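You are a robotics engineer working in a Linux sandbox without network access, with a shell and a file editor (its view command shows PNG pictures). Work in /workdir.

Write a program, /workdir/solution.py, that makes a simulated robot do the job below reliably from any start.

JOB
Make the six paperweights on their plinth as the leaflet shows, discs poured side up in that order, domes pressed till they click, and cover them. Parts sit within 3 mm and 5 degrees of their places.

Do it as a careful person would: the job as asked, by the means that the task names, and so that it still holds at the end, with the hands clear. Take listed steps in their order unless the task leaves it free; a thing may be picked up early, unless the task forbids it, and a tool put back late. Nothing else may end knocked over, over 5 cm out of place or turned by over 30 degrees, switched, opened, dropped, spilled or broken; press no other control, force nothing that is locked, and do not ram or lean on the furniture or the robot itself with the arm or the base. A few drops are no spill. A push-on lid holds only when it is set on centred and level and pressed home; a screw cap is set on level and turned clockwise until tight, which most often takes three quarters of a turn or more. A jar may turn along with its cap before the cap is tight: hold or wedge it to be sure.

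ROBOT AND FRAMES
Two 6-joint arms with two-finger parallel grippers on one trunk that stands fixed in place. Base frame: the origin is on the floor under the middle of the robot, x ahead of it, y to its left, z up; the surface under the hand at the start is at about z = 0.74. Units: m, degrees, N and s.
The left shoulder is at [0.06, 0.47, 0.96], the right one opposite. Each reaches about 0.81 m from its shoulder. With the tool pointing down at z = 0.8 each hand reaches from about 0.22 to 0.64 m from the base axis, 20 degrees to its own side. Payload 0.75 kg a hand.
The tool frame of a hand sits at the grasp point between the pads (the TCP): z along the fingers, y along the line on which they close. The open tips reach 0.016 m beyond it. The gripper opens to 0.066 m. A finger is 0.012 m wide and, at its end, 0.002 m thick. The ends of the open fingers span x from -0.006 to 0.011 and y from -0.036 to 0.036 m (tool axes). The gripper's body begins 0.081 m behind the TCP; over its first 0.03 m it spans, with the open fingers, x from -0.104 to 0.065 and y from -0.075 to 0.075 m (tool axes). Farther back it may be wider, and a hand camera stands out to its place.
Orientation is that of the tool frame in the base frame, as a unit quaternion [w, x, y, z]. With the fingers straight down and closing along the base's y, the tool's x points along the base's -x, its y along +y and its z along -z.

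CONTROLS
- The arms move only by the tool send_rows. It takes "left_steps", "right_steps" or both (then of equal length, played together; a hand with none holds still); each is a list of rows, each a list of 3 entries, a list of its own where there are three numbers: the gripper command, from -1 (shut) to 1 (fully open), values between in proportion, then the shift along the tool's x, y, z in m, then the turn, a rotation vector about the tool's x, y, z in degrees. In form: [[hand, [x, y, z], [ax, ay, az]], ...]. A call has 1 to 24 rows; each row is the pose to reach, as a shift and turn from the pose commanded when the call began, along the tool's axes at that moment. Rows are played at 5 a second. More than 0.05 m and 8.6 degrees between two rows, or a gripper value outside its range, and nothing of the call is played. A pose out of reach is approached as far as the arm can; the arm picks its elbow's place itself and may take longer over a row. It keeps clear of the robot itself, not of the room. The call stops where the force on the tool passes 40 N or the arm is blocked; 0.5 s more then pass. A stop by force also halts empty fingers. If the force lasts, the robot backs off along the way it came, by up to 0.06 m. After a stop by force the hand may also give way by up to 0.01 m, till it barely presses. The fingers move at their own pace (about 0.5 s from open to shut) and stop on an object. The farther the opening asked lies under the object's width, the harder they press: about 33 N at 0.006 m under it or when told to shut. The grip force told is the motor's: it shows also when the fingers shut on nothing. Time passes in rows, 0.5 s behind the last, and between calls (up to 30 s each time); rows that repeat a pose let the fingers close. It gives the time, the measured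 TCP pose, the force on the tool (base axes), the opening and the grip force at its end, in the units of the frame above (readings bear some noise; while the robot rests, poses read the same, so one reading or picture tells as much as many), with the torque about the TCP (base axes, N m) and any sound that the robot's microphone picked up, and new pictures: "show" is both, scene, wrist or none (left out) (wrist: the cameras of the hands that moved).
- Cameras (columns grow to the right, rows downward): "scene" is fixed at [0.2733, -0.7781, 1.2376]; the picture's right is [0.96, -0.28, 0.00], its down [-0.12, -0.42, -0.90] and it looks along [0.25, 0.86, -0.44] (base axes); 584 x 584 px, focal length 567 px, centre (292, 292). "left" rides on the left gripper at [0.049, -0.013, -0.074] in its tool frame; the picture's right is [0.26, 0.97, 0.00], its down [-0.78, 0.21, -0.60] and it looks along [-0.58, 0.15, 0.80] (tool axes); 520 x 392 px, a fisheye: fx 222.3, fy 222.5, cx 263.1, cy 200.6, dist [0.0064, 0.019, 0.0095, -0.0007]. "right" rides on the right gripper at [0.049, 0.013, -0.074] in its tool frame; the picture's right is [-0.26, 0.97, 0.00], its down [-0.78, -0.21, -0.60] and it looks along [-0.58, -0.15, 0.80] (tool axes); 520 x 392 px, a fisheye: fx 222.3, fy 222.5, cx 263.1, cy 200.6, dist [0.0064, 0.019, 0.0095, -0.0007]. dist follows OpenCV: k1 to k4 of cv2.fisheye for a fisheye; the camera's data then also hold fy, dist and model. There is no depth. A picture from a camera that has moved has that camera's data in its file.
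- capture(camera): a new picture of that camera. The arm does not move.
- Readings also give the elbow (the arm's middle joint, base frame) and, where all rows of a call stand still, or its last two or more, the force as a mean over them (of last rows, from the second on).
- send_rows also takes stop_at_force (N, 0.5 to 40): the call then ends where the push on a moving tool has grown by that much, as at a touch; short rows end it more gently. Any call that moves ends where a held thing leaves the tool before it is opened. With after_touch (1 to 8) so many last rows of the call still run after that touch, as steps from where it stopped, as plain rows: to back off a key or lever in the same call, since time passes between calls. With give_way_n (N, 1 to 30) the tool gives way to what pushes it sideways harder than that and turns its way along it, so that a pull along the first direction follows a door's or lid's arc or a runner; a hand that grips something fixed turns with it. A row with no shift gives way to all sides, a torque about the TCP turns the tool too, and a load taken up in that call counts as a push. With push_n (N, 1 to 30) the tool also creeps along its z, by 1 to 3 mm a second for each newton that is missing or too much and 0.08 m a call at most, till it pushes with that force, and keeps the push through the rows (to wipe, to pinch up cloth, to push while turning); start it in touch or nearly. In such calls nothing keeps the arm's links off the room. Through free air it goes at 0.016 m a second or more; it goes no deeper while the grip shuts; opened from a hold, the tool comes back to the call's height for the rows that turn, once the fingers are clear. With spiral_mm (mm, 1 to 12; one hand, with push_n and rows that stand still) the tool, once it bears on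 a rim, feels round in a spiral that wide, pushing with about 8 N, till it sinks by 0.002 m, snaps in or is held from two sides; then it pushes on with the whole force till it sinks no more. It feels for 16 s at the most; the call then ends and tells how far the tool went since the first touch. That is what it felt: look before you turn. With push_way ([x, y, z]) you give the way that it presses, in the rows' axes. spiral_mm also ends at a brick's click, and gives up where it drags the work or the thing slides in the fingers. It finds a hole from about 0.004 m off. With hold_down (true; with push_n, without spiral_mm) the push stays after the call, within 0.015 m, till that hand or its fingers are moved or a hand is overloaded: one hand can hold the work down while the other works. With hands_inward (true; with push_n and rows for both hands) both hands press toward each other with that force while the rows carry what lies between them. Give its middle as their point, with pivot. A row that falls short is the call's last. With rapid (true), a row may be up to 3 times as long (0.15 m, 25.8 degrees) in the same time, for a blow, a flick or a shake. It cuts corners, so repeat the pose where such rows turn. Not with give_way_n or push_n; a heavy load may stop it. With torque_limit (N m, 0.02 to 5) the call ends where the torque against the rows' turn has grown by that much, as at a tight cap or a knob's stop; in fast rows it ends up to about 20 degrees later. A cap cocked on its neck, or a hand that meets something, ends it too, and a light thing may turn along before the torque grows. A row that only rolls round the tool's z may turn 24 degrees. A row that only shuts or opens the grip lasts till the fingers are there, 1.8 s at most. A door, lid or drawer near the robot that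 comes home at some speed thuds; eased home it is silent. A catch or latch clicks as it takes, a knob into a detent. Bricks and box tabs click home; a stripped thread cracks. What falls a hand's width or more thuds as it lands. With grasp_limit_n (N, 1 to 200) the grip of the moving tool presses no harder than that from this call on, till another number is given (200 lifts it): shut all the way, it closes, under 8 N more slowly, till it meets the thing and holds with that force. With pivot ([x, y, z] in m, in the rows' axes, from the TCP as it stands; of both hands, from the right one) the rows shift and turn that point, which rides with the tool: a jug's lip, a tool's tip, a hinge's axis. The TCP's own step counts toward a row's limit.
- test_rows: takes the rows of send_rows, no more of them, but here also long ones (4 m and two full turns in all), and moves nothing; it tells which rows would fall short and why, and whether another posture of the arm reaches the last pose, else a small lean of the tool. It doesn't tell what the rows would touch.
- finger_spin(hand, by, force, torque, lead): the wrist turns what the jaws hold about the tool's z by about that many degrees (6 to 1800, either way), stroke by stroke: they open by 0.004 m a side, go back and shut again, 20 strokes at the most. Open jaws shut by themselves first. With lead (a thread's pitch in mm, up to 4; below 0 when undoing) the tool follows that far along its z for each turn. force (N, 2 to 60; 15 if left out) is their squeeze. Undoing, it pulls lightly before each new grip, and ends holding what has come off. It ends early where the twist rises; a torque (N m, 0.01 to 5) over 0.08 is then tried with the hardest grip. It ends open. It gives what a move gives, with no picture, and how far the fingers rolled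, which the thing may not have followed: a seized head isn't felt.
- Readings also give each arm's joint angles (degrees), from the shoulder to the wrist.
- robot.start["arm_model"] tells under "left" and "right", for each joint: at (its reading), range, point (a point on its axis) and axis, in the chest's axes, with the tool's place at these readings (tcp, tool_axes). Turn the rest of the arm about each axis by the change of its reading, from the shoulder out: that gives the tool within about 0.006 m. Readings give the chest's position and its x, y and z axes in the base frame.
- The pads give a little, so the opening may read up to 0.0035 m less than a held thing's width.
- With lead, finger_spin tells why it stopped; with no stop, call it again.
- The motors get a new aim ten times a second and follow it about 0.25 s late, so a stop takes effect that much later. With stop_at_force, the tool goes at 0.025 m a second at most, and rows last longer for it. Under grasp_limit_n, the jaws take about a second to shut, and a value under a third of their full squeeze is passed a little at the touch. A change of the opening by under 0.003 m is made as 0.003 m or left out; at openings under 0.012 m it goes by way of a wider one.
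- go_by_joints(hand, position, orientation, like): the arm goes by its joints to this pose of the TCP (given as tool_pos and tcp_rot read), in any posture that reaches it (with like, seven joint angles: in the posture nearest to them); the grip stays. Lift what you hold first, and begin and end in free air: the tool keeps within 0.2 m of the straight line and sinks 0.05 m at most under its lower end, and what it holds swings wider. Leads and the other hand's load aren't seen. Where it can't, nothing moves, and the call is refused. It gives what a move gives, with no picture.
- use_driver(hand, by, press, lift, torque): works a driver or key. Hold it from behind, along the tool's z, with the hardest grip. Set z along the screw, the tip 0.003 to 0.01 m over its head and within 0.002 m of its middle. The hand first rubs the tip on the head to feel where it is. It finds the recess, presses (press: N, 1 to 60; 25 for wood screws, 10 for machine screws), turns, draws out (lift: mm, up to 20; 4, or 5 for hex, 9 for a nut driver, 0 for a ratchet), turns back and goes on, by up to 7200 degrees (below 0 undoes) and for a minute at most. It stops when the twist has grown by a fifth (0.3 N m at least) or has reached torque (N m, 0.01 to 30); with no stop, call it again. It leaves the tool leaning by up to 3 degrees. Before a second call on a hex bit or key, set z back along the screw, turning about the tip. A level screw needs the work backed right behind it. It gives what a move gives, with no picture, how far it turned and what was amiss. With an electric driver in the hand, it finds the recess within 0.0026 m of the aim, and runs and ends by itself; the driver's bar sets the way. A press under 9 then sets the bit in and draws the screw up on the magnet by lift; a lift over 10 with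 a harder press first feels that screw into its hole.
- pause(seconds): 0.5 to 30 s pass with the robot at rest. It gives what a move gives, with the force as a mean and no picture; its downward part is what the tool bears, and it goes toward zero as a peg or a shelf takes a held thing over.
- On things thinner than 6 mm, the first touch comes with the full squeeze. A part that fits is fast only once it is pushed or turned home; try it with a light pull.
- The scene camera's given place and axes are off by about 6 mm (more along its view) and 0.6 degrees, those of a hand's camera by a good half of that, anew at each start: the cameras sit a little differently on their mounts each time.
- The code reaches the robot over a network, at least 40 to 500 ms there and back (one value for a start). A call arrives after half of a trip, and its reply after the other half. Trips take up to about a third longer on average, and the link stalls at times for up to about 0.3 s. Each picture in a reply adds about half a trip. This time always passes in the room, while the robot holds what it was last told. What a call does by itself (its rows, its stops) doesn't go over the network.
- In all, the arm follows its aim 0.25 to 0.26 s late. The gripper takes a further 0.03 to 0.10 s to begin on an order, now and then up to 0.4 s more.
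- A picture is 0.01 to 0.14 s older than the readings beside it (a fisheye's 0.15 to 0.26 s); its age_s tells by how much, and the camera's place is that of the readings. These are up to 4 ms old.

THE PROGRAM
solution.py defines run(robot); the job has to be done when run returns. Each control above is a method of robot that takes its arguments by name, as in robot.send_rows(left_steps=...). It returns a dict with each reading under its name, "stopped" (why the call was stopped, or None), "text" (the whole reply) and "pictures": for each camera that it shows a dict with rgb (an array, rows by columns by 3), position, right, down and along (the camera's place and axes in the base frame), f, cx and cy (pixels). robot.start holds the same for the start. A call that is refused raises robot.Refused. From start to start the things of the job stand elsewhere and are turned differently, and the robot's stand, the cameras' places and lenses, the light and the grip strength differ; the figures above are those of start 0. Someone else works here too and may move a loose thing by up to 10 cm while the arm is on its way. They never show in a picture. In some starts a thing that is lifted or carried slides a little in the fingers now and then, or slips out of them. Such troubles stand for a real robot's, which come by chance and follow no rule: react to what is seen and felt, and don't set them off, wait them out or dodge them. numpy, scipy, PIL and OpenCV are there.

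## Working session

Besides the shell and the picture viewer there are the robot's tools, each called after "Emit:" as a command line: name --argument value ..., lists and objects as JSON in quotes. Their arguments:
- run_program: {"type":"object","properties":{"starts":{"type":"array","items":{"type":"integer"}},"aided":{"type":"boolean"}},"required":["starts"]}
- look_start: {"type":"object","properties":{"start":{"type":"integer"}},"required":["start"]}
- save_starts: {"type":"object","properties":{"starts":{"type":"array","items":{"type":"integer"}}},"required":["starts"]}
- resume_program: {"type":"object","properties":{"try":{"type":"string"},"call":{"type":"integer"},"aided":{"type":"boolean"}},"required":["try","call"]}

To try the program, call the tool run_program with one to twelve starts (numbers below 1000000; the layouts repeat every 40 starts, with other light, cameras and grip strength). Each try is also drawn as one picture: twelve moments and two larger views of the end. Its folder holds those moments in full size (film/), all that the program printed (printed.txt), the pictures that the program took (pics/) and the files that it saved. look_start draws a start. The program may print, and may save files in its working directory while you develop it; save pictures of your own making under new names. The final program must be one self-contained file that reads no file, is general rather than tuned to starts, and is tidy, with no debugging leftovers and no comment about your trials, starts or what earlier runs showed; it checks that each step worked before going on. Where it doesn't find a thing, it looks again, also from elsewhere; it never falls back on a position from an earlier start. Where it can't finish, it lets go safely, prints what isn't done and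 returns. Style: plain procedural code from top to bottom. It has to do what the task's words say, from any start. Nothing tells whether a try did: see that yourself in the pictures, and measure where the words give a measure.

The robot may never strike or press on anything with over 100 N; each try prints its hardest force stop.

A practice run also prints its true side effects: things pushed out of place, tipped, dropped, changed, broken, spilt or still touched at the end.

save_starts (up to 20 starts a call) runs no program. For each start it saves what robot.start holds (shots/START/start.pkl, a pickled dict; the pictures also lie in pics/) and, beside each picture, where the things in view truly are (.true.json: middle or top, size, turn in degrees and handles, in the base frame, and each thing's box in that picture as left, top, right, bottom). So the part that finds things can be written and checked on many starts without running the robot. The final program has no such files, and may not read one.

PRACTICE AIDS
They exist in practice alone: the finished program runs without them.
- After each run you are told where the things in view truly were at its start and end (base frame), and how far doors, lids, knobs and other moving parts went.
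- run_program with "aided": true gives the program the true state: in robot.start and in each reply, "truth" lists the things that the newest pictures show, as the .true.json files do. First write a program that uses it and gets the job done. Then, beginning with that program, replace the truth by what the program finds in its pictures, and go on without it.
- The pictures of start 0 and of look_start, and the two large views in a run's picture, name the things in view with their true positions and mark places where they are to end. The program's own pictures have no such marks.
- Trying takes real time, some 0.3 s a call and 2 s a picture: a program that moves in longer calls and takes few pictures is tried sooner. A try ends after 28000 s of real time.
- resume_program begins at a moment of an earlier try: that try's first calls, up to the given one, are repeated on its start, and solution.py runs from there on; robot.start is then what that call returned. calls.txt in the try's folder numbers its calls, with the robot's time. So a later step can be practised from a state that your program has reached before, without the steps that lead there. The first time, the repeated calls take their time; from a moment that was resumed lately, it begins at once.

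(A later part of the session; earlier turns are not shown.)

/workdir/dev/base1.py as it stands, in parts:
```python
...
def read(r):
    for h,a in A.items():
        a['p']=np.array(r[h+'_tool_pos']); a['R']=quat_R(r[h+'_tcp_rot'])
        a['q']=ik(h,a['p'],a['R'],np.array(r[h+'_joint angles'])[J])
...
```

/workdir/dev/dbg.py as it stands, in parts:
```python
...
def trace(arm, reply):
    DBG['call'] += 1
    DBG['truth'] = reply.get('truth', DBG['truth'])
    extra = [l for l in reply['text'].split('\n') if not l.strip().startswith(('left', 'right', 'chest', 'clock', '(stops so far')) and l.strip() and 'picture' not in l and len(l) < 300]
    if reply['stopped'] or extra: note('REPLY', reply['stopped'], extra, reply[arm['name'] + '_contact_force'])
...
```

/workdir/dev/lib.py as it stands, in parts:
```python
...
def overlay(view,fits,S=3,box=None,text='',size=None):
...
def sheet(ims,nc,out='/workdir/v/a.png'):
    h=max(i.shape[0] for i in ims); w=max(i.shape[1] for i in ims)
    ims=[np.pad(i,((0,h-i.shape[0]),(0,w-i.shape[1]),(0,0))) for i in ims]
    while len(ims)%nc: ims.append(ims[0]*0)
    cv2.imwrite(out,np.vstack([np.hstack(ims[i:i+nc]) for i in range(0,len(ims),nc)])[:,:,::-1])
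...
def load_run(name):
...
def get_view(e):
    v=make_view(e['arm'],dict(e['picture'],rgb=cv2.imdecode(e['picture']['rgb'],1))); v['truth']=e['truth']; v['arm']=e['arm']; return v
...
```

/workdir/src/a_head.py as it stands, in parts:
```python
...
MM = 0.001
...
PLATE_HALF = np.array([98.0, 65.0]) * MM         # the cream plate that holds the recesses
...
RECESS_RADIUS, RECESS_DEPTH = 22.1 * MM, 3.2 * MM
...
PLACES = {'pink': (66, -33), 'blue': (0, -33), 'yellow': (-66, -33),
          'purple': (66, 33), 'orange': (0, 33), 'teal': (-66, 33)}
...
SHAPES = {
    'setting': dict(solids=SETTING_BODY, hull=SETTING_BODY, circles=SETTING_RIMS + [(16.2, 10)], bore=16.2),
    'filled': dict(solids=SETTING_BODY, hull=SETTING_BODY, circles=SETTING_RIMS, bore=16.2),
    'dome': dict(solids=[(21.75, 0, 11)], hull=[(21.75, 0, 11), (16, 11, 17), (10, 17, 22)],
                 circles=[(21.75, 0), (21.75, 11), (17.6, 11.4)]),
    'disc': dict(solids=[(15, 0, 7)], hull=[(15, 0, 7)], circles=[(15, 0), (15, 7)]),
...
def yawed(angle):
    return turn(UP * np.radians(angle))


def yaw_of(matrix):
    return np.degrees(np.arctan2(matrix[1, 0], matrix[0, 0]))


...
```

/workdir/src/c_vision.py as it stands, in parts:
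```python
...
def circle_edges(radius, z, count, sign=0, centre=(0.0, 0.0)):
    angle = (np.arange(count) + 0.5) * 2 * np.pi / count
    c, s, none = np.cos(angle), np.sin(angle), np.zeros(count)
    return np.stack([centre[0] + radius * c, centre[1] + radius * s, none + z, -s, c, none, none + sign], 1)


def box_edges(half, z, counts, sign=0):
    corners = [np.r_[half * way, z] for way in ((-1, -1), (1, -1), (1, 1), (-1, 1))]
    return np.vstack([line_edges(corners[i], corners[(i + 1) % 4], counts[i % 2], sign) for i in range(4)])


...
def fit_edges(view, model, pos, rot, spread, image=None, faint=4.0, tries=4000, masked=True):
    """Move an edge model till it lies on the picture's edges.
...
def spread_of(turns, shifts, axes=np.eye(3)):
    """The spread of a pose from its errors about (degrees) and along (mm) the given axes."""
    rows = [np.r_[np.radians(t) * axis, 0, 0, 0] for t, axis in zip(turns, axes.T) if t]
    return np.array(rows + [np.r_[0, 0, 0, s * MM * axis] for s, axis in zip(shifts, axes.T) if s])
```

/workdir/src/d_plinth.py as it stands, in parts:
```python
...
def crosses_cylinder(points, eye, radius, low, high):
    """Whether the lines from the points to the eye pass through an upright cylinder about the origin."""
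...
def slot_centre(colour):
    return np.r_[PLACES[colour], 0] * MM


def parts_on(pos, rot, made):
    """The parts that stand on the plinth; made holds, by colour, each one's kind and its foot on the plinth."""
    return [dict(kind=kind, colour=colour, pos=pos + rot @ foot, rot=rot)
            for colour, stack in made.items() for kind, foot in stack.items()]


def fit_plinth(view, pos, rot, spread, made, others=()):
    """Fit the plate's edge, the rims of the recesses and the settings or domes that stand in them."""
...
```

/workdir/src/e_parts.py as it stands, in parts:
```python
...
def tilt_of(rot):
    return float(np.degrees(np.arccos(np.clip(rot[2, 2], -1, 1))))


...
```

View /workdir/runs/015_start3/film.png

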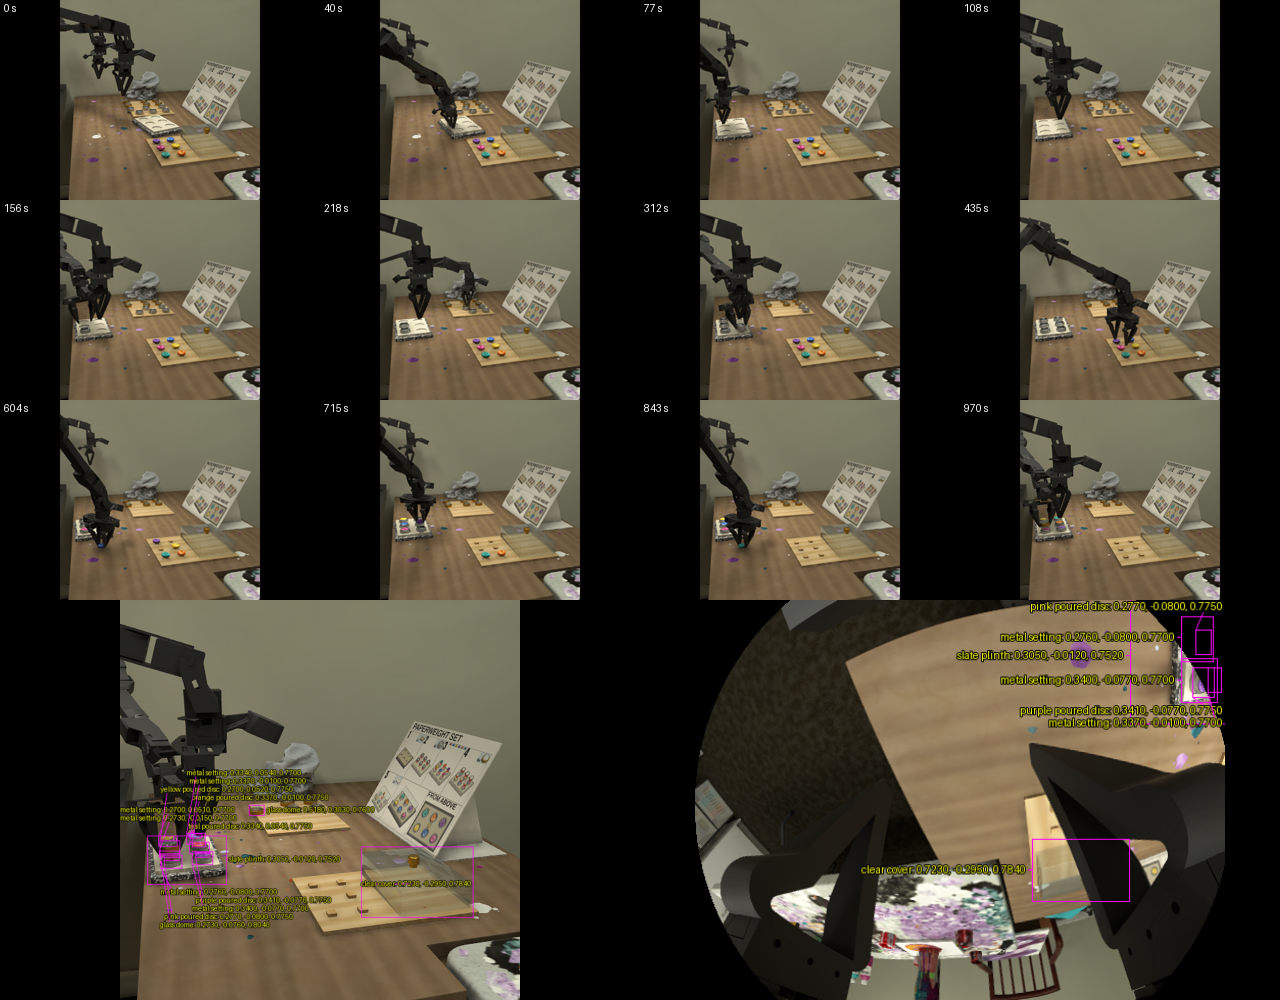

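```bash
cd /workdir; sed -i "s/'(stops so far'/'stops so far'/" dev/dbg.py; cat > dev/lg.sh <<'E'
#!/bin/bash
# lg.sh run [from-pattern] : short log
f=$(ls -d /workdir/runs/$1*|head -1)/log.txt
grep -v "miss\|  held\|  plinth\|survey\|  foot\|gap \|grasp\|shut\|REPLY None (stops so far" $f | sed 's/(the readings are.*pose//; s/-\?[0-9.]*e-1[0-9]/0/' | cut -c1-${W:-150} | sed -n "/${2:-.}/,\$p"
E
chmod +x dev/lg.sh; dev/lg.sh 015 "disc pink" | head -90; tail -8 runs/015_start3/log.txt | cut -c1-200
```

```text
c176 v59 ===== disc pink
c178 v61 hover pink 0.713 69 [1.64 0.51 2.14] [544.3 -289.5 754.4] tilt 0.51 (0 -0)
c186 v62 start 10.0 (-0.0997 9.2) [3.77 -0.15 17.1]
c188 v64 stroke 3 along -1.4 dip 0.785 (-3.0 -6.1 8.2)
c189 v65 stroke 5.5 along 0.193 dip 1.5 (-3.0 -6.1 8.2)
c190 v66 stroke 8 along 3.5 dip 1.4 (-3.0 -6.1 8.2)
c194 v67 start 10.0 (0.614 9.8) [4.65 -0.31 16.6]
c196 v69 stroke 3 along -1.7 dip 2.2 (-5.1 -11.1 12.3)
c197 v70 stroke 5.5 along -0.655 dip 2.6 (-5.1 -11.1 12.3)
c198 v71 stroke 8 along 0.844 dip 1.4 (-5.1 -11.1 12.3)
c200 v72 start -10.0 (-0.298 -9.9) [-3.55 0.06 15.1]
c202 v74 stroke 3 along 3.2 dip 1.9 (-5.9 -10.4 10.7)
c204 v75 start -10.0 (-0.00661 -10.5) [-4.02 0.06 13.9]
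c206 v77 stroke 3 along 3.4 dip 1.9 (-5.4 -11.0 7.6)
c210 v77 SETBACK the disc does not go in
c212 v77 ===== disc pink
c214 v79 hover pink 0.748 69 [1.96 0.83 -3.16] [333.5 -216.9 738.8] tilt 0.263 (0 -0)
c220 v80 start 10.0 (0.0822 9.7) [3.79 -0.49 17.3]
c222 v82 stroke 3 along 1.7 dip 4.1 (-1.1 -1.4 4.1)
c224 v83 start 10.0 (-0.119 9.2) [2.98 -0.40 15.7]
c226 v85 stroke 3 along 1.3 dip 4.1 (-0.4 -4.4 6.5)
c229 v86 placed disc pink 0.511 48 [0.36 0.27 0.13] tilt 2.6 pink
c229 v86 ===== disc blue
c231 v88 hover blue 0.786 68 [0.07 -0.94 2.09] [600.6 -228.0 754.3] tilt 0.444 (-14.9 1.9)
c237 v89 start -10.0 (0.0661 -8.5) [-2.82 -0.79 14.6]
c239 v91 stroke 3 along 3.2 dip 3.3 (-5.2 -10.9 7.4)
c241 v92 start -10.0 (-0.0857 -8.0) [-2.12 0.13 14.6]
c243 v94 stroke 3 along 1.7 dip 3.0 (-6.3 -13.8 10.3)
c246 v95 start -10.0 (-0.386 -8.6) [-3.34 -0.93 14.7]
c248 v97 stroke 3 along 3.2 dip 2.4 (1.8 5.3 4.5)
c250 v98 start -10.0 (-0.137 -8.4) [-1.28 0.62 16.1]
c252 v100 stroke 3 along 2.1 dip 3.5 (-2.5 -5.4 4.4)
c256 v100 SETBACK the disc does not go in
c258 v100 ===== disc blue
c260 v102 hover blue 0.753 68 [2.02 0.43 -2.86] [334.0 -216.1 738.8] tilt 0.265 (0 -0)
c267 v103 start 10.0 (0.139 9.5) [2.42 -0.37 16.2]
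c269 v105 stroke 3 along 1.7 dip 3.9 (-1.4 -3.9 6.1)
c271 v106 start 10.0 (0.0284 9.1) [1.07 -0.74 13.7]
c273 v108 stroke 3 along -0.0627 dip 3.6 (-2.0 -4.2 6.4)
c276 v109 placed disc blue 0.515 48 [0.56 0.41 2.00] tilt 3.6 blue
c276 v109 ===== disc yellow
c278 v111 hover yellow 0.701 68 [0.34 0.48 1.79] [601.1 -289.5 754.6] tilt 0.381 (0 -0)
c287 v112 start 10.0 (-0.136 10.1) [2.92 -0.87 16.8]
c289 v114 stroke 3 along -0.59 dip 3.2 (-1.8 -5.1 5.7)
c290 v115 stroke 5.5 along 0.391 dip 3.2 (-1.8 -5.1 5.7)
c293 v116 placed disc yellow 0.868 48 [-0.90 0.24 -0.61] tilt 1.3 yellow
c293 v116 ===== disc purple
c295 v118 hover purple 0.711 68 [0.27 -1.95 3.43] [542.7 -229.0 754.2] tilt 0.125 (-59.7 -0)
c302 v119 start 10.0 (0.237 10.2) [3.00 -0.30 17.6]
c304 v121 stroke 3 along -0.914 dip 3.5 (0.8 1.4 6.7)
c305 v122 stroke 5.5 along 0.444 dip 3.7 (0.8 1.4 6.7)
c308 v123 placed disc purple 0.766 48 [-0.18 0.95 -1.09] tilt 3.4 purple
c308 v123 ===== disc orange
c310 v125 hover orange 0.693 68 [0.92 1.92 2.45] [602.3 -351.4 754.7] tilt 0.114 (0 -0)
c316 v126 start 10.0 (0.324 10.0) [3.11 -0.76 15.7]
c318 v128 stroke 3 along -0.376 dip 2.6 (-4.0 -7.1 7.1)
c319 v129 stroke 5.5 along 1.9 dip 2.2 (-4.0 -7.1 7.1)
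c321 v130 start -10.0 (-0.0506 -10.7) [-2.99 -1.10 13.2]
c323 v132 stroke 3 along 1.5 dip 3.5 (-4.8 -8.8 4.9)
c326 v133 placed disc orange 0.453 48 [-1.71 0.10 -0.15] tilt 0.179 orange
c326 v133 ===== disc teal
c328 v135 hover teal 0.739 69 [2.45 2.08 3.37] [544.9 -351.9 754.3] tilt 0.119 (0 -0)
c336 v136 start 10.0 (0.122 8.8) [3.20 0.12 16.6]
c338 v138 stroke 3 along 1.2 dip 2.3 (-8.4 -15.9 4.0)
c339 v139 stroke 5.5 along 2.3 dip 1.7 (-8.4 -15.9 4.0)
c341 v140 start 10.0 (-0.0911 9.2) [3.08 0.10 16.2]
c343 v142 stroke 3 along 2.4 dip 1.8 (-1.4 -0.7 3.9)
c347 v143 start 10.0 (-0.297 8.0) [2.60 -0.52 15.9]
c349 v145 stroke 3 along 0.752 dip 1.2 (-8.5 -15.5 7.3)
c350 v146 stroke 5.5 along 3.4 dip 1.5 (-8.5 -15.5 7.3)
c352 v147 start 10.0 (-0.208 9.5) [4.61 0.68 17.2]
c354 v149 stroke 3 along 1.1 dip 2.4 (-2.7 -5.2 5.6)
c355 v150 stroke 5.5 along 2.5 dip 1.9 (-2.7 -5.2 5.6)
c359 v150 SETBACK the disc does not go in
c361 v150 ===== disc teal
c363 v152 hover teal 0.725 68 [2.21 0.47 0.92] [337.3 -216.0 738.0] tilt 0.371 (0 -0)
c369 v153 start 10.0 (0.0685 9.8) [3.39 -0.32 17.2]
c371 v155 stroke 3 along 2.6 dip 2.0 (-2.7 -4.4 3.8)
c373 v156 start 10.0 (0.0971 10.0) [2.54 0.96 17.5]
c375 v158 stroke 3 along 1.0 dip 3.0 (-8.6 -14.2 3.9)
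c378 v159 placed disc teal 0.834 48 [-0.53 -1.30 -0.58] tilt 1.4 teal
c380 v159 ===== dome pink
c382 v161 hover dome 0.545 99 [0.46 -0.07 2.31] [516.3 407.4 741.5] tilt 16.8 (0 -0)
c383 v162 hover dome 0.573 111 [-0.20 -1.87 1.88] [516.2 405.5 743.4] tilt 20.3 (-15.1 16.2)
c384 v163 hover dome 0.612 110 [0.07 -0.68 -0.56] [516.2 404.8 742.8] tilt 20.7 (-30.1 17.0)
c393 v164 start 10.0 (-0.137 11.0) [-3.27 -0.31 13.5]
c395 v166 stroke 3 along 5.9 dip 6.2 (1.1 -4.1 4.9)
c399 v167 start 10.0 (-0.0601 17.4) [-1.72 0.48 15.0]
c401 v169 stroke 3 along 4.7 dip 7.0 (-1.4 4.1 4.3)
c403 v170 REPLY stopped in row 4 (left hand): the force on the tool passed its limit at 40 N  is now the measured one) (-10.8 24.4 1.6)
c412 v174    plinth 0.412 306 [0.29 -0.34 7.10] tilt 0.336
c412 v174 gap dome pink [5.85 -0.10 44.0]
c412 v174 stroke 8 along -5.9 dip -35.3 (-4.3 11.6 -2.3)
c413 v174 REPLY None (stops so far: 12, the hardest at 40 N) (2.8 -7.1 1.8)
c413 v174    miss [-0.08 0.56 0.96 1.18 -0.73 -0.54] [-3.93 -2.02 -10.2]
c413 v175    held 0.538 111 [2.85 0.54 16.5] tilt [-1.29 8.60 -0.08]
c413 v175    plinth 0.268 203 [-4.84 2.75 -1.94] tilt 0.502
c413 v175 SETBACK the plinth is not where it was seen
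```

```bash
cd /workdir; sed -n '/===== disc pink/,/===== disc yellow/p' runs/015_start3/log.txt | grep "  held\|gap\|shut\|  plinth" | cut -c1-110 | head -66; echo; sed -n '/===== dome pink/,$p' runs/015_start3/log.txt | grep -v "REPLY None\|survey" | cut -c1-120|head -60
```

```text
c182 v61 shut [1.67 0.63 1.45] 28.1 plan [0.98 -0.66 17.6]
c184 v62    held 0.687 68 [1.12 -0.67 17.5] tilt [-0.17 9.53 0.01]
c184 v62    plinth 0.477 229 [1.85 1.34 -1.19] tilt 0.527
c184 v62 gap disc pink [-1.61 -1.08 27.7]
c187 v63    held 0.687 68 [1.18 -0.75 17.4] tilt [-0.81 9.84 0.12]
c187 v63    plinth 0.472 216 [0.19 -0.19 -0.49] tilt 0.291
c187 v63 gap disc pink [4.81 0.18 9.10]
c188 v64    held 0.704 68 [1.35 -0.69 17.2] tilt [-0.60 8.67 0.09]
c188 v64    plinth 0.503 209 [-0.08 0.01 0.07] tilt 0.188
c188 v64 gap disc pink [1.41 0.77 9.48]
c189 v65    held 0.7 68 [1.08 -0.83 17.5] tilt [-0.63 8.96 0.07]
c189 v65    plinth 0.458 201 [-0.30 -0.12 0.20] tilt 0.286
c189 v65 gap disc pink [-0.19 0.75 8.85]
c190 v66    held 0.652 68 [1.10 -0.75 17.4] tilt [-0.58 7.99 0.05]
c190 v66    plinth 0.463 188 [0.39 -0.11 -0.29] tilt 0.124
c190 v66 gap disc pink [-3.52 0.92 8.68]
c191 v67    held 0.698 68 [1.08 -0.74 17.6] tilt [0.14 9.40 0.03]
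c191 v67    plinth 0.461 232 [-0.07 0.48 0.20] tilt 0.278
c191 v67 gap disc pink [0.27 -3.05 27.6]
c195 v68    held 0.707 68 [1.07 -0.70 17.5] tilt [-0.53 10.8 0.00]
c195 v68    plinth 0.434 222 [0.22 -0.14 -0.51] tilt 0.184
c195 v68 gap disc pink [5.70 -0.15 9.68]
c196 v69    held 0.664 68 [0.97 -0.77 17.7] tilt [-0.15 8.93 -0.04]
c196 v69    plinth 0.433 216 [-0.05 0.05 -0.02] tilt 0.178
c196 v69 gap disc pink [1.74 1.78 8.13]
c197 v70    held 0.663 69 [1.22 -0.66 17.4] tilt [-0.26 7.88 -0.00]
c197 v70    plinth 0.429 211 [-0.17 -0.39 0.59] tilt 0.48
c197 v70 gap disc pink [0.66 2.12 7.45]
c198 v71    held 0.629 69 [1.19 -0.74 17.4] tilt [-0.44 7.18 0.03]
c198 v71    plinth 0.422 212 [-0.41 -0.26 -0.56] tilt 0.269
c198 v71 gap disc pink [-0.84 3.40 8.46]
c199 v72    held 0.649 69 [0.85 -0.86 17.8] tilt [-0.04 -9.79 -0.06]
c199 v72    plinth 0.447 207 [-0.32 -0.03 0.42] tilt 0.0761
c199 v72 gap disc pink [-4.13 0.41 26.6]
c201 v73    held 0.581 69 [1.26 -0.70 17.2] tilt [0.20 -10.6 -0.04]
c201 v73    plinth 0.409 206 [0.26 -0.14 -0.20] tilt 0.194
c201 v73 gap disc pink [-2.31 0.08 9.24]
c202 v74    held 0.65 69 [1.27 -0.66 17.2] tilt [0.41 -9.40 -0.00]
c202 v74    plinth 0.433 219 [-0.34 0.20 0.23] tilt 0.165
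c202 v74 gap disc pink [3.15 1.99 8.54]
c203 v75    held 0.667 68 [0.83 -0.81 17.8] tilt [-0.51 -8.50 -0.04]
c203 v75    plinth 0.472 211 [0.49 -0.24 0.40] tilt 0.576
c203 v75 gap disc pink [-2.33 -0.86 26.7]
c205 v76    held 0.461 69 [1.29 -0.64 17.2] tilt [0.03 -10.8 -0.06]
c205 v76    plinth 0.424 209 [-0.26 0.14 0.06] tilt 0.794
c205 v76 gap disc pink [-1.25 0.25 8.47]
c206 v77    held 0.654 69 [1.17 -0.71 17.2] tilt [0.21 -9.40 -0.04]
c206 v77    plinth 0.414 216 [0.35 0.21 -0.41] tilt 0.267
c206 v77 gap disc pink [3.42 0.41 8.54]
c217 v79 shut [0.23 -0.97 -0.81] 27.9 plan [2.76 1.04 19.8]
c219 v80    held 0.684 68 [1.44 -0.64 21.2] tilt [-0.52 10.1 0.00]
c219 v80    plinth 0.463 251 [-0.03 0.25 0.13] tilt 0.288
c219 v80 gap disc pink [2.57 0.45 26.6]
c221 v81    held 0.621 68 [1.46 -0.66 21.1] tilt [0.25 9.78 -0.06]
c221 v81    plinth 0.458 210 [0.33 0.23 -0.65] tilt 0.197
c221 v81 gap disc pink [1.71 0.45 6.60]
c222 v82    held 0.581 68 [1.70 -0.51 20.7] tilt [0.29 8.42 -0.06]
c222 v82    plinth 0.443 197 [-0.24 -0.08 0.31] tilt 0.187
c222 v82 gap disc pink [-1.67 0.19 6.11]
c223 v83    held 0.696 68 [1.34 -0.72 21.3] tilt [0.10 10.6 -0.10]
c223 v83    plinth 0.445 256 [-0.29 -0.15 -0.16] tilt 0.244
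c223 v83 gap disc pink [4.29 -3.25 28.7]
c225 v84    held 0.696 68 [1.86 -0.66 20.6] tilt [-0.59 8.84 -0.04]
c225 v84    plinth 0.443 207 [0.57 0.11 0.32] tilt 0.0934
c225 v84 gap disc pink [0.20 0.34 6.85]
c226 v85    held 0.637 68 [1.70 -0.64 20.7] tilt [-1.02 7.64 0.03]

c380 v159 ===== dome pink
c381 v159    miss [-0.31 -0.90 0.87 1.26 0.01 -0.41] [-3.45 -1.35 3.63]
c382 v160    miss [0.09 -0.14 0.27 1.33 0.02 -1.34] [-1.22 -4.38 0.23]
c382 v161 hover dome 0.545 99 [0.46 -0.07 2.31] [516.3 407.4 741.5] tilt 16.8 (3.02e-15 -0)
c383 v161    miss [-0.13 0.27 0.02 2.23 0.48 -1.74] [-1.63 -2.74 -2.08]
c383 v162 hover dome 0.573 111 [-0.20 -1.87 1.88] [516.2 405.5 743.4] tilt 20.3 (-15.1 16.2)
c384 v162    miss [0.03 0.11 0.30 2.07 0.38 -1.57] [-1.89 -3.99 -1.27]
c384 v163 hover dome 0.612 110 [0.07 -0.68 -0.56] [516.2 404.8 742.8] tilt 20.7 (-30.1 17.0)
c385 v163    miss [0.07 0.01 -0.48 2.31 0.35 -2.22] [4.18 -3.67 3.23]
c386 v163    miss [0.11 -0.11 -0.19 0.06 0.07 -0.03] [1.61 -0.95 1.78]
c387 v163    miss [0.18 0.04 -0.07 -0.11 0.57 0.19] [-1.32 -2.55 -0.41]
c387 v163 grasp [0.17 -2.74 0.41]
c388 v163 shut [1.16 -2.75 0.74] 42.6 plan [1.87 3.20 17.7]
c389 v163    miss [0.04 0.11 -0.27 1.12 0.00 -0.97] [2.45 -1.86 1.24]
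c390 v163    miss [0.24 0.02 -0.01 -1.37 -0.30 0.69] [0.79 1.68 -0.36]
c390 v164    held 0.581 111 [2.22 0.56 17.0] tilt [0.92 8.80 -0.30]
c390 v164    plinth 0.409 225 [0.88 -2.16 0.37] tilt 0.727
c390 v164 gap dome pink [-4.72 2.79 26.5]
c391 v164    miss [0.08 0.16 -0.27 -1.38 0.30 0.91] [-0.20 3.11 -0.74]
c392 v164    miss [0.01 0.03 0.42 0.17 -0.07 0.03] [-2.06 -0.55 -2.57]
c393 v164    miss [0.01 0.16 -0.25 0.06 0.33 -0.14] [-0.20 -0.35 -0.48]
c393 v164 start 10.0 (-0.137 11.0) [-3.27 -0.31 13.5]
c394 v164    miss [0.01 -0.13 0.29 -0.03 -0.87 0.20] [1.72 0.11 0.33]
c394 v165    held 0.529 110 [2.09 0.54 17.2] tilt [1.02 10.8 -0.38]
c394 v165    plinth 0.38 168 [-1.04 3.28 -1.25] tilt 1.2
c394 v165 gap dome pink [2.76 -0.13 4.30]
c395 v165    miss [0.01 0.04 0.01 0.20 0.04 -0.02] [-0.30 -0.64 -0.51]
c395 v166    held 0.527 111 [2.14 0.70 17.5] tilt [0.85 6.77 -0.32]
c395 v166    plinth 0.361 176 [-0.21 -0.26 0.31] tilt 0.787
c395 v166 gap dome pink [5.91 -0.61 2.37]
c395 v166 stroke 3 along 5.9 dip 6.2 (1.1 -4.1 4.9)
c396 v166    miss [0.12 0.08 -0.12 -1.14 -0.34 0.86] [1.35 1.85 -0.11]
c396 v167    held 0.535 111 [2.55 0.67 17.0] tilt [1.05 9.40 -0.49]
c396 v167    plinth 0.442 234 [1.24 -2.48 0.09] tilt 0.607
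c396 v167 gap dome pink [-4.80 1.86 26.6]
c397 v167    miss [0.03 0.35 -0.39 -1.18 0.35 0.81] [-0.13 2.52 -2.08]
c398 v167    miss [-0.10 0.09 0.57 0.69 0.46 -0.62] [-4.81 -0.85 -4.46]
c399 v167    miss [0.04 -0.17 0.23 -0.29 -0.61 0.33] [1.08 0.51 1.00]
c399 v167 start 10.0 (-0.0601 17.4) [-1.72 0.48 15.0]
c400 v167    miss [0.11 -0.16 -0.02 -0.01 -0.26 0.18] [1.41 -0.99 2.04]
c400 v168    held 0.512 111 [2.68 0.64 16.9] tilt [0.56 10.6 -0.49]
c400 v168    plinth 0.375 159 [-1.86 2.10 0.42] tilt 0.954
c400 v168 gap dome pink [0.40 -0.81 4.79]
c401 v168    miss [-0.02 -0.10 -0.31 0.09 0.72 0.02] [-0.31 -0.28 1.97]
c401 v169    held 0.458 111 [2.44 0.63 17.0] tilt [-0.03 11.0 -0.33]
c401 v169    plinth 0.367 162 [-0.18 -0.15 0.15] tilt 0.707
c401 v169 gap dome pink [4.75 0.13 3.12]
c401 v169 stroke 3 along 4.7 dip 7.0 (-1.4 4.1 4.3)
c402 v169    miss [0.03 0.49 -1.18 -1.48 0.30 -0.31] [1.96 4.83 0.55]
c402 v170    held 0.5 111 [2.44 0.64 17.3] tilt [1.65 -9.55 0.11]
c402 v170    plinth 0.416 267 [2.52 -3.47 0.84] tilt 1.7
c402 v170 gap dome pink [1.46 5.13 27.3]
c403 v170 REPLY stopped in row 4 (left hand): the force on the tool passed its limit at 40 N (the readings are from afte
c403 v170    miss [0.01 -4.06 1.29 -1.11 0.35 -0.10] [4.01 3.78 35.4]
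c404 v170 REPLY stopped in row 4 (left hand): the force on the tool passed its limit at 40 N (the readings are from afte
c404 v170    miss [-0.01 -4.04 -1.51 -0.03 0.61 -0.07] [11.8 0.30 50.6]
c405 v170 REPLY stopped in row 4 (left hand): the force on the tool passed its limit at 40 N (the readings are from afte
c405 v170    miss [-0.02 -3.23 2.68 0.00 -1.53 -0.13] [4.16 0.23 19.8]
c406 v170 REPLY stopped in row 4 (left hand): the force on the tool passed its limit at 40 N (the readings are from afte
c406 v170    miss [-0.01 -2.47 -0.46 0.01 0.31 -0.08] [6.51 0.11 28.4]
```

```bash
cd /workdir; cat > dev/sh.py <<'E'
# sh.py run half nc n1 n2 ... : sheet of views with their fits
exec(open('/workdir/dev/lib.py').read())
V,K=load_run(sys.argv[1]); half=int(sys.argv[2]); ims=[]
for n in map(int,sys.argv[4:]):
    fits=[]
    for k in K:
        if k['n']==n and k['tag'] in('gap','placed','hover','fit'): fits=k.get('fits') or [k['fit']]
    ims.append(overlay(get_view(V[n]),fits,S=max(1,round(170/half)) if half else 1,box=half or None,text=n))
sheet(ims,int(sys.argv[3]))
E
python3 dev/sh.py 015 85 4 63 64 66 74 82 86 91 109 165 166 169 175
```

```text
(no output)
```

View /workdir/v/a.png

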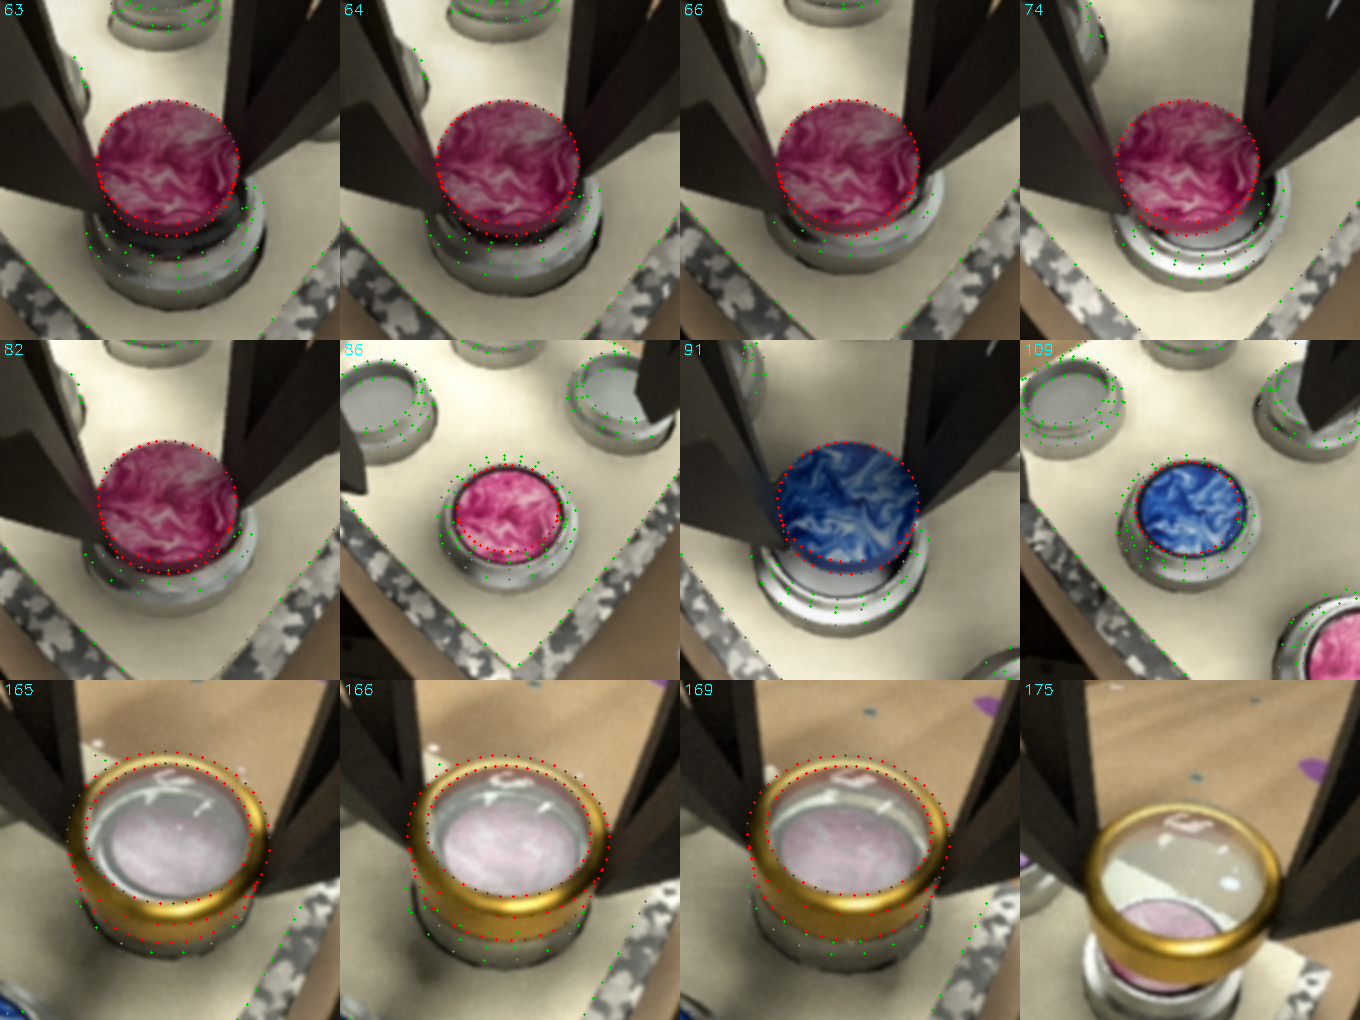

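```bash
cd /workdir; cat > /tmp/p.py <<'E'
exec(open('/workdir/dev/lib.py').read())
V,K=load_run('015'); ims=[]
for n in (164,165):
    fits=[k for k in K if k['n']==n and k['tag']=='gap'][0]['fits']
    ims.append(overlay(get_view(V[n]),fits,S=2,box=(90,0,440,392),text=n))
sheet(ims,2)
E
python3 /tmp/p.py; grep "  foot\|placed set" runs/015_start3/log.txt | cut -c1-100
```

```text
c59 v20 placed setting pink 0.507 172 [-0.90 0.15 0.45] tilt 1.2 setting
c59 v20    foot [-0.77 0.15 0.00]
c77 v27 placed setting blue 0.537 171 [-0.90 -0.32 0.58] tilt 1.2 setting
c77 v27    foot [-0.37 -0.08 0.00]
c105 v36 placed setting yellow 0.513 177 [0.16 0.20 1.87] tilt 3.6 setting
c105 v36    foot [0.98 0.88 -0.01]
c131 v45 placed setting purple 0.559 169 [-1.20 -0.74 -0.10] tilt 0.507 setting
c131 v45    foot [-1.18 -0.68 0.00]
c146 v51 placed setting orange 0.534 167 [0.54 0.17 0.51] tilt 1.9 setting
c146 v51    foot [1.04 0.81 -0.01]
c175 v59 placed setting teal 0.512 183 [0.55 0.43 0.68] tilt 3.2 setting
c175 v59    foot [1.09 0.53 0.00]
```

View /workdir/v/a.png

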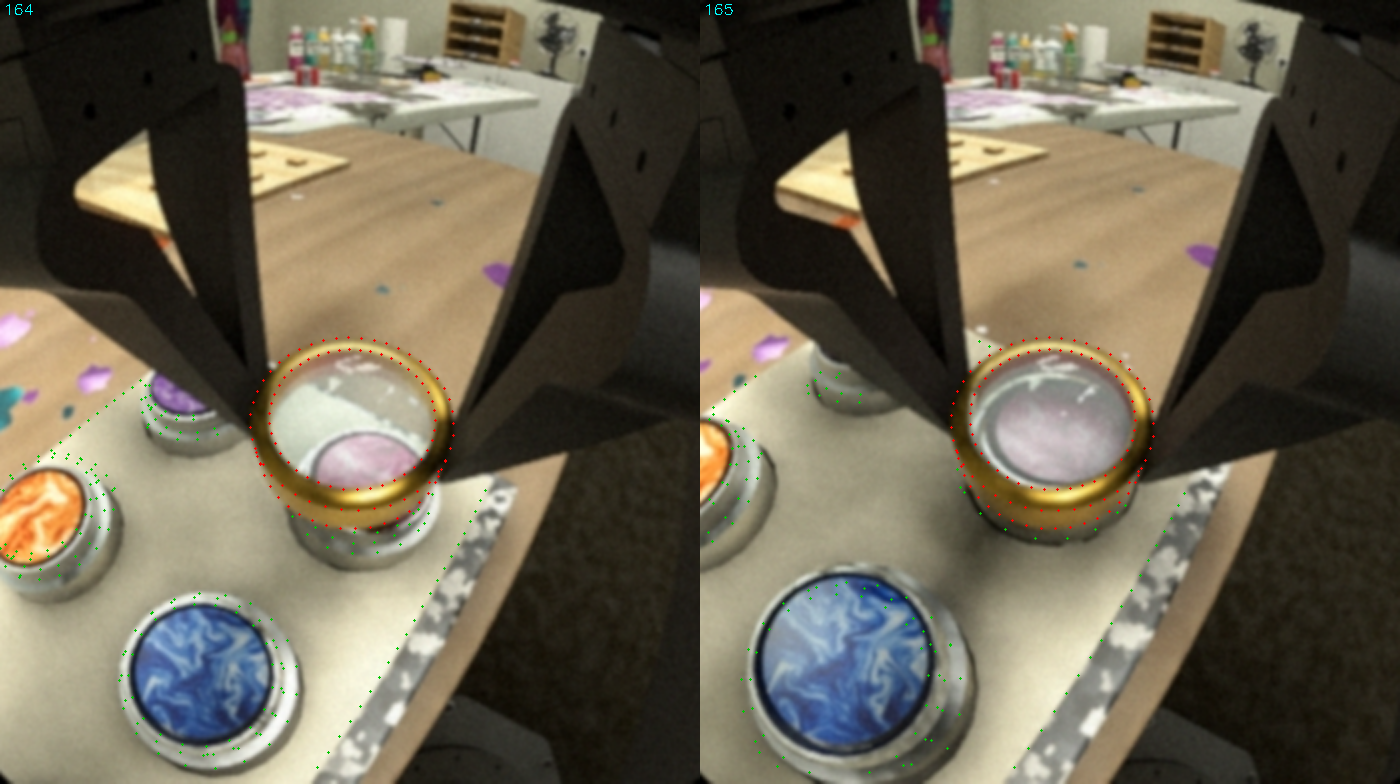

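```bash
cd /workdir; cat > dev/t6.py <<'E'
exec(open('/workdir/dev/lib.py').read())
V,K=load_run('015')
ST=[k for k in K if k['tag']=='state']
def made_at(n): return [k for k in ST if k['n']<n][-1]['job']['made']
for n in (20,45,59,62,86,109,133,159,164,165,167,168,170,175):
    v=get_view(V[n]); a=v['arm']; fits=[k for k in K if k['n']==n and k['tag'] in('gap','placed')]
    others=[fits[0]['fits'][0]] if fits and fits[0]['tag']=='gap' else []
    made=made_at(n+1) if not others else made_at(n)
    out=[]
    for sp in (2.5,6):
        f=fit_plinth(v,*a['plinth'],spread_of([.7,.7,.8*sp/2.5],[sp,sp,2]),made,others)
        out.append('%.2f %d %s yaw %.1f tilt %.1f'%(f['quality'],f['count'],f['pos']/MM,yaw_of(f['rot']),tilt_of(f['rot'])))
    print(n,a['name'][0],a['plinth'][0]/MM,'%.1f'%yaw_of(a['plinth'][1]),'|',' | '.join(out))
E
python3 dev/t6.py; python3 dev/sh.py 015 0 3 59 86 133 159 167 170
```

```text
20 l [310.45  -1.18 764.96] -85.9 | 0.58 218 [310.67  -1.13 765.04] yaw -85.9 tilt 0.4 | 0.58 218 [310.69  -1.06 765.14] yaw -85.9 tilt 0.4
45 l [310.29  -1.44 764.99] -86.1 | 0.56 248 [310.61  -1.49 765.11] yaw -86.0 tilt 0.5 | 0.55 246 [310.69  -1.57 765.2 ] yaw -86.0 tilt 0.4
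59 l [310.34  -0.71 764.18] -85.9 | 0.50 381 [310.28  -0.46 764.72] yaw -85.9 tilt 0.1 | 0.50 382 [310.38  -0.45 764.71] yaw -85.9 tilt 0.2
62 r [304.18  -9.02 765.  ] -87.3 | 0.48 229 [306.03  -7.68 763.81] yaw -87.4 tilt 0.5 | 0.47 229 [305.95  -7.56 763.62] yaw -87.3 tilt 0.5
86 r [305.99  -7.95 763.51] -87.3 | 0.45 425 [305.97  -7.94 763.46] yaw -87.5 tilt 0.4 | 0.45 426 [305.81  -8.05 763.73] yaw -87.3 tilt 0.3
109 r [305.08  -8.17 763.69] -87.4 | 0.44 496 [304.74  -8.08 763.9 ] yaw -87.2 tilt 0.3 | 0.44 495 [304.83  -7.97 763.69] yaw -87.4 tilt 0.6
133 r [304.29 -10.16 764.48] -87.2 | 0.41 417 [304.5   -9.52 764.75] yaw -86.9 tilt 1.4 | 0.41 415 [304.51  -9.36 764.78] yaw -86.9 tilt 1.2
159 r [304.76  -8.72 764.61] -87.0 | 0.45 281 [304.03  -8.87 765.09] yaw -87.3 tilt 0.6 | 0.45 283 [303.85  -9.14 765.41] yaw -87.5 tilt 0.6
164 l [310.36  -0.47 764.47] -85.9 | 0.41 225 [311.24  -2.63 764.83] yaw -86.1 tilt 0.7 | 0.41 226 [311.27  -2.65 764.75] yaw -86.1 tilt 0.6
165 l [311.24  -2.63 764.83] -86.1 | 0.38 168 [310.2    0.65 763.59] yaw -86.1 tilt 1.2 | 0.40 156 [308.65  -0.71 765.12] yaw -84.3 tilt 0.7
167 l [310.     0.39 763.9 ] -85.8 | 0.44 234 [311.24  -2.1  763.99] yaw -85.9 tilt 0.6 | 0.44 234 [311.11  -2.05 764.16] yaw -85.9 tilt 0.6
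168 l [311.24  -2.1  763.99] -85.9 | 0.37 159 [309.38   0.01 764.41] yaw -85.0 tilt 1.0 | 0.34 164 [309.88   0.61 763.96] yaw -85.8 tilt 0.1
170 l [309.21  -0.15 764.55] -84.9 | 0.42 267 [311.73  -3.62 765.4 ] yaw -85.6 tilt 1.7 | 0.41 271 [311.59  -3.62 765.68] yaw -85.5 tilt 1.6
175 l [314.46  -7.52 768.24] -86.2 | 0.25 252 [309.14  -4.45 770.7 ] yaw -85.3 tilt 0.5 | 0.23 235 [310.07 -14.62 769.77] yaw -85.9 tilt 0.0
```

View /workdir/v/a.png

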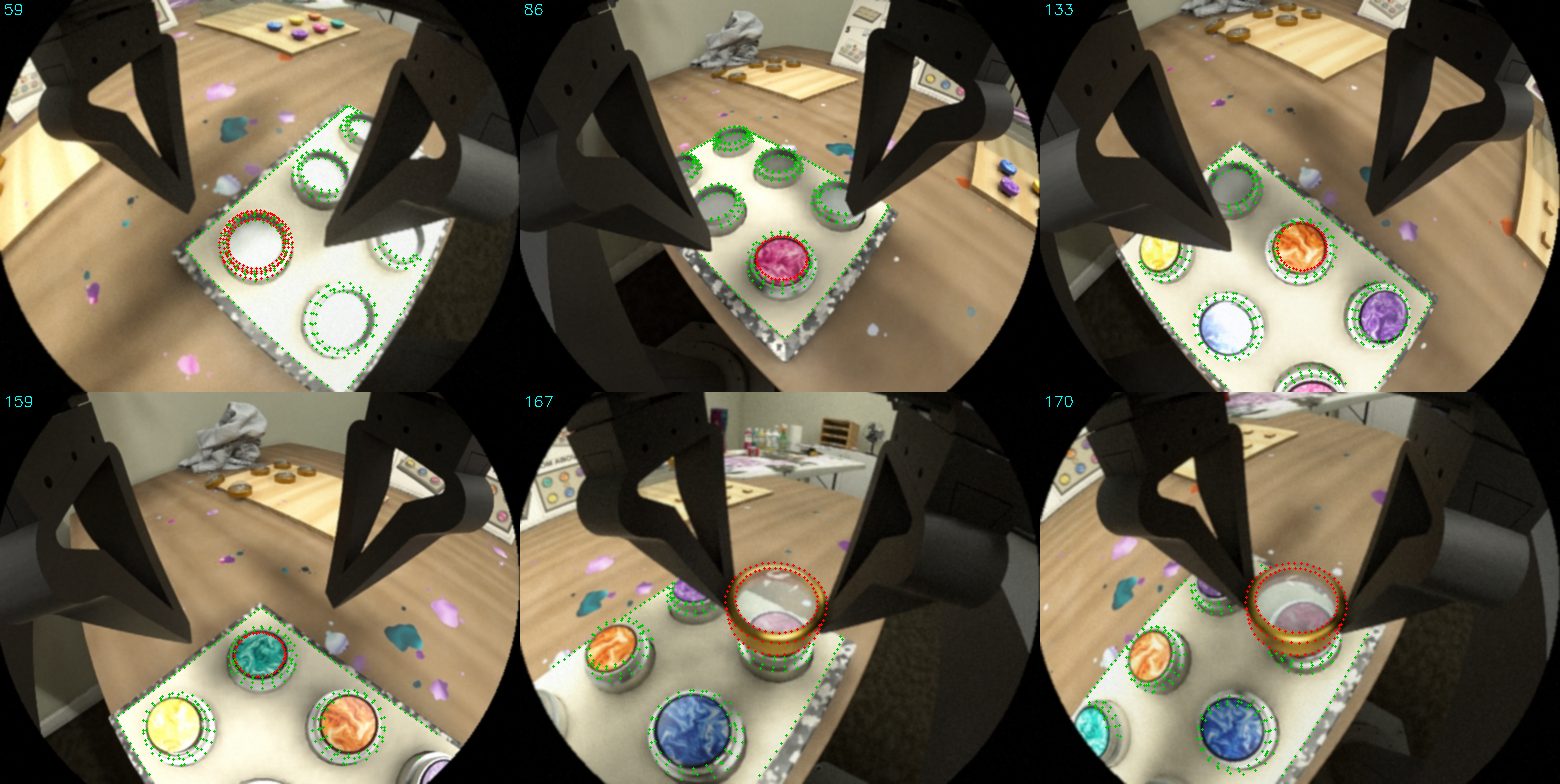

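```bash
cd /workdir; cat > dev/t6.py <<'E'
exec(open('/workdir/dev/lib.py').read())
V,K=load_run('015')
ST=[k for k in K if k['tag']=='state']
def made_at(n): return [k for k in ST if k['n']<n][-1]['job']['made']
def in_sight(view, points, others):
    clear = np.ones(len(points), bool)
    for other in others:
        for radius, low, high in np.array(SHAPES[other['kind']]['hull']) * MM:
            clear &= ~crosses_cylinder((points - other['pos']) @ other['rot'], (view['pos'] - other['pos']) @ other['rot'], radius + 0.3 * MM, low, high + 0.3 * MM)
    return clear
def fit2(view,pos,rot,spread,made,others,bore):
    flat = np.vstack([box_edges(PLATE_HALF, 0, (56, 38), 1)]+[circle_edges(RECESS_RADIUS, 0, 36, -1, slot_centre(c)) for c in PLACES])
    def model(place,axes):
        standing=[dict(p,pos=place+axes@(slot_centre(p['colour'])+[0,0,(axes.T@(p['pos']-place))[2]])) for p in parts_on(place,axes,made)]
        e=flat[in_sight(view,flat[:,:3]@axes.T+place,standing)]
        if bore: e=np.vstack([e]+[circle_edges(16.2*MM,18*MM-RECESS_DEPTH,24,-1,slot_centre(c)) for c in made if 'disc' in made[c]])
        return e[in_sight(view,e[:,:3]@axes.T+place,others)]
    return fit_edges(view, model, pos, rot, spread, view['image'].min(2), faint=5.0, tries=16000)
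ims=[]
for n in (20,45,57,59,62,63,67,86,109,133,156,157,159,164,165,166,167,168,170,175):
    v=get_view(V[n]); a=v['arm']; fits=[k for k in K if k['n']==n and k['tag'] in('gap','placed')]
    others=[fits[0]['fits'][0]] if fits and fits[0]['tag']=='gap' else []
    made=made_at(n+1) if not others else made_at(n)
    out=[]; p0=a['plinth'] if n<160 else (np.array([.31036,-.0005,.7645]),yawed(-85.9))
    for bore in (0,1):
        f=fit2(v,*p0,spread_of([.7,.7,.8],[2.5,2.5,1.5]),made,others,bore)
        out.append('%.2f %d %s yaw %.1f tilt %.1f'%(f['quality'],f['count'],f['pos']/MM,yaw_of(f['rot']),tilt_of(f['rot'])))
        if n in (164,165) and not bore: ims.append(overlay(v,[f],S=2,box=(90,0,440,392),text=n))
    print(n,a['name'][0],'|',' | '.join(out))
sheet(ims,2)
E
python3 dev/t6.py
```

```text
20 l | 0.64 210 [310.61  -1.16 765.46] yaw -85.7 tilt 0.2 | 0.64 210 [310.61  -1.16 765.46] yaw -85.7 tilt 0.2
45 l | 0.57 159 [310.59  -1.63 765.45] yaw -86.0 tilt 0.4 | 0.57 159 [310.59  -1.63 765.45] yaw -86.0 tilt 0.4
57 l | 0.62 120 [309.91  -0.8  764.2 ] yaw -85.8 tilt 0.1 | 0.62 120 [309.91  -0.8  764.2 ] yaw -85.8 tilt 0.1
59 l | 0.68 186 [310.18  -0.66 764.86] yaw -85.8 tilt 0.1 | 0.68 186 [310.18  -0.66 764.86] yaw -85.8 tilt 0.1
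62 r | 0.73 135 [306.02  -7.57 763.93] yaw -87.4 tilt 0.3 | 0.73 135 [306.02  -7.57 763.93] yaw -87.4 tilt 0.3
63 r | 0.73 122 [306.22  -8.   763.79] yaw -87.4 tilt 0.6 | 0.73 122 [306.22  -8.   763.79] yaw -87.4 tilt 0.6
67 r | 0.70 136 [306.07  -7.72 763.75] yaw -87.4 tilt 0.4 | 0.70 136 [306.07  -7.72 763.75] yaw -87.4 tilt 0.4
86 r | 0.72 195 [305.67  -8.04 764.28] yaw -87.3 tilt 0.3 | 0.66 219 [305.83  -7.95 763.84] yaw -87.3 tilt 0.3
109 r | 0.72 221 [304.79  -8.03 764.06] yaw -87.4 tilt 0.4 | 0.62 269 [304.77  -8.06 764.02] yaw -87.3 tilt 0.3
133 r | 0.65 206 [303.71  -9.24 764.85] yaw -87.2 tilt 0.3 | 0.56 295 [303.5   -9.04 764.63] yaw -87.2 tilt 0.5
156 r | 0.65 118 [304.47  -8.63 764.47] yaw -87.2 tilt 0.1 | 0.52 166 [304.45  -8.4  764.39] yaw -87.1 tilt 0.2
157 r | 0.63 102 [304.74  -8.44 764.59] yaw -87.1 tilt 0.3 | 0.48 152 [304.76  -8.43 764.26] yaw -87.1 tilt 0.1
159 r | 0.68 156 [304.17  -8.97 764.86] yaw -87.2 tilt 0.7 | 0.52 227 [304.    -8.75 764.66] yaw -87.2 tilt 0.4
164 l | 0.62 117 [310.35  -1.37 764.99] yaw -85.9 tilt 0.1 | 0.48 177 [310.37  -1.41 764.67] yaw -85.8 tilt 0.1
165 l | 0.65 87 [310.27  -1.19 765.39] yaw -85.8 tilt 0.1 | 0.48 135 [310.25  -1.07 765.34] yaw -85.8 tilt 0.4
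166 l | 0.68 88 [310.22  -1.36 765.62] yaw -85.8 tilt 0.1 | 0.50 133 [310.19  -1.34 765.52] yaw -85.7 tilt 0.1
167 l | 0.69 108 [310.04  -0.76 764.66] yaw -85.7 tilt 0.3 | 0.51 172 [310.09  -0.66 764.52] yaw -85.7 tilt 0.3
168 l | 0.63 85 [309.97  -1.17 765.67] yaw -85.8 tilt 0.1 | 0.47 133 [309.93  -1.01 765.6 ] yaw -85.7 tilt 0.4
170 l | 0.64 141 [312.57  -5.09 766.4 ] yaw -86.0 tilt 0.2 | 0.51 209 [312.56  -5.03 766.2 ] yaw -85.9 tilt 0.4
175 l | 0.68 119 [308.68   1.85 762.82] yaw -85.8 tilt 0.6 | 0.51 199 [308.66   1.98 762.82] yaw -85.7 tilt 0.9
```

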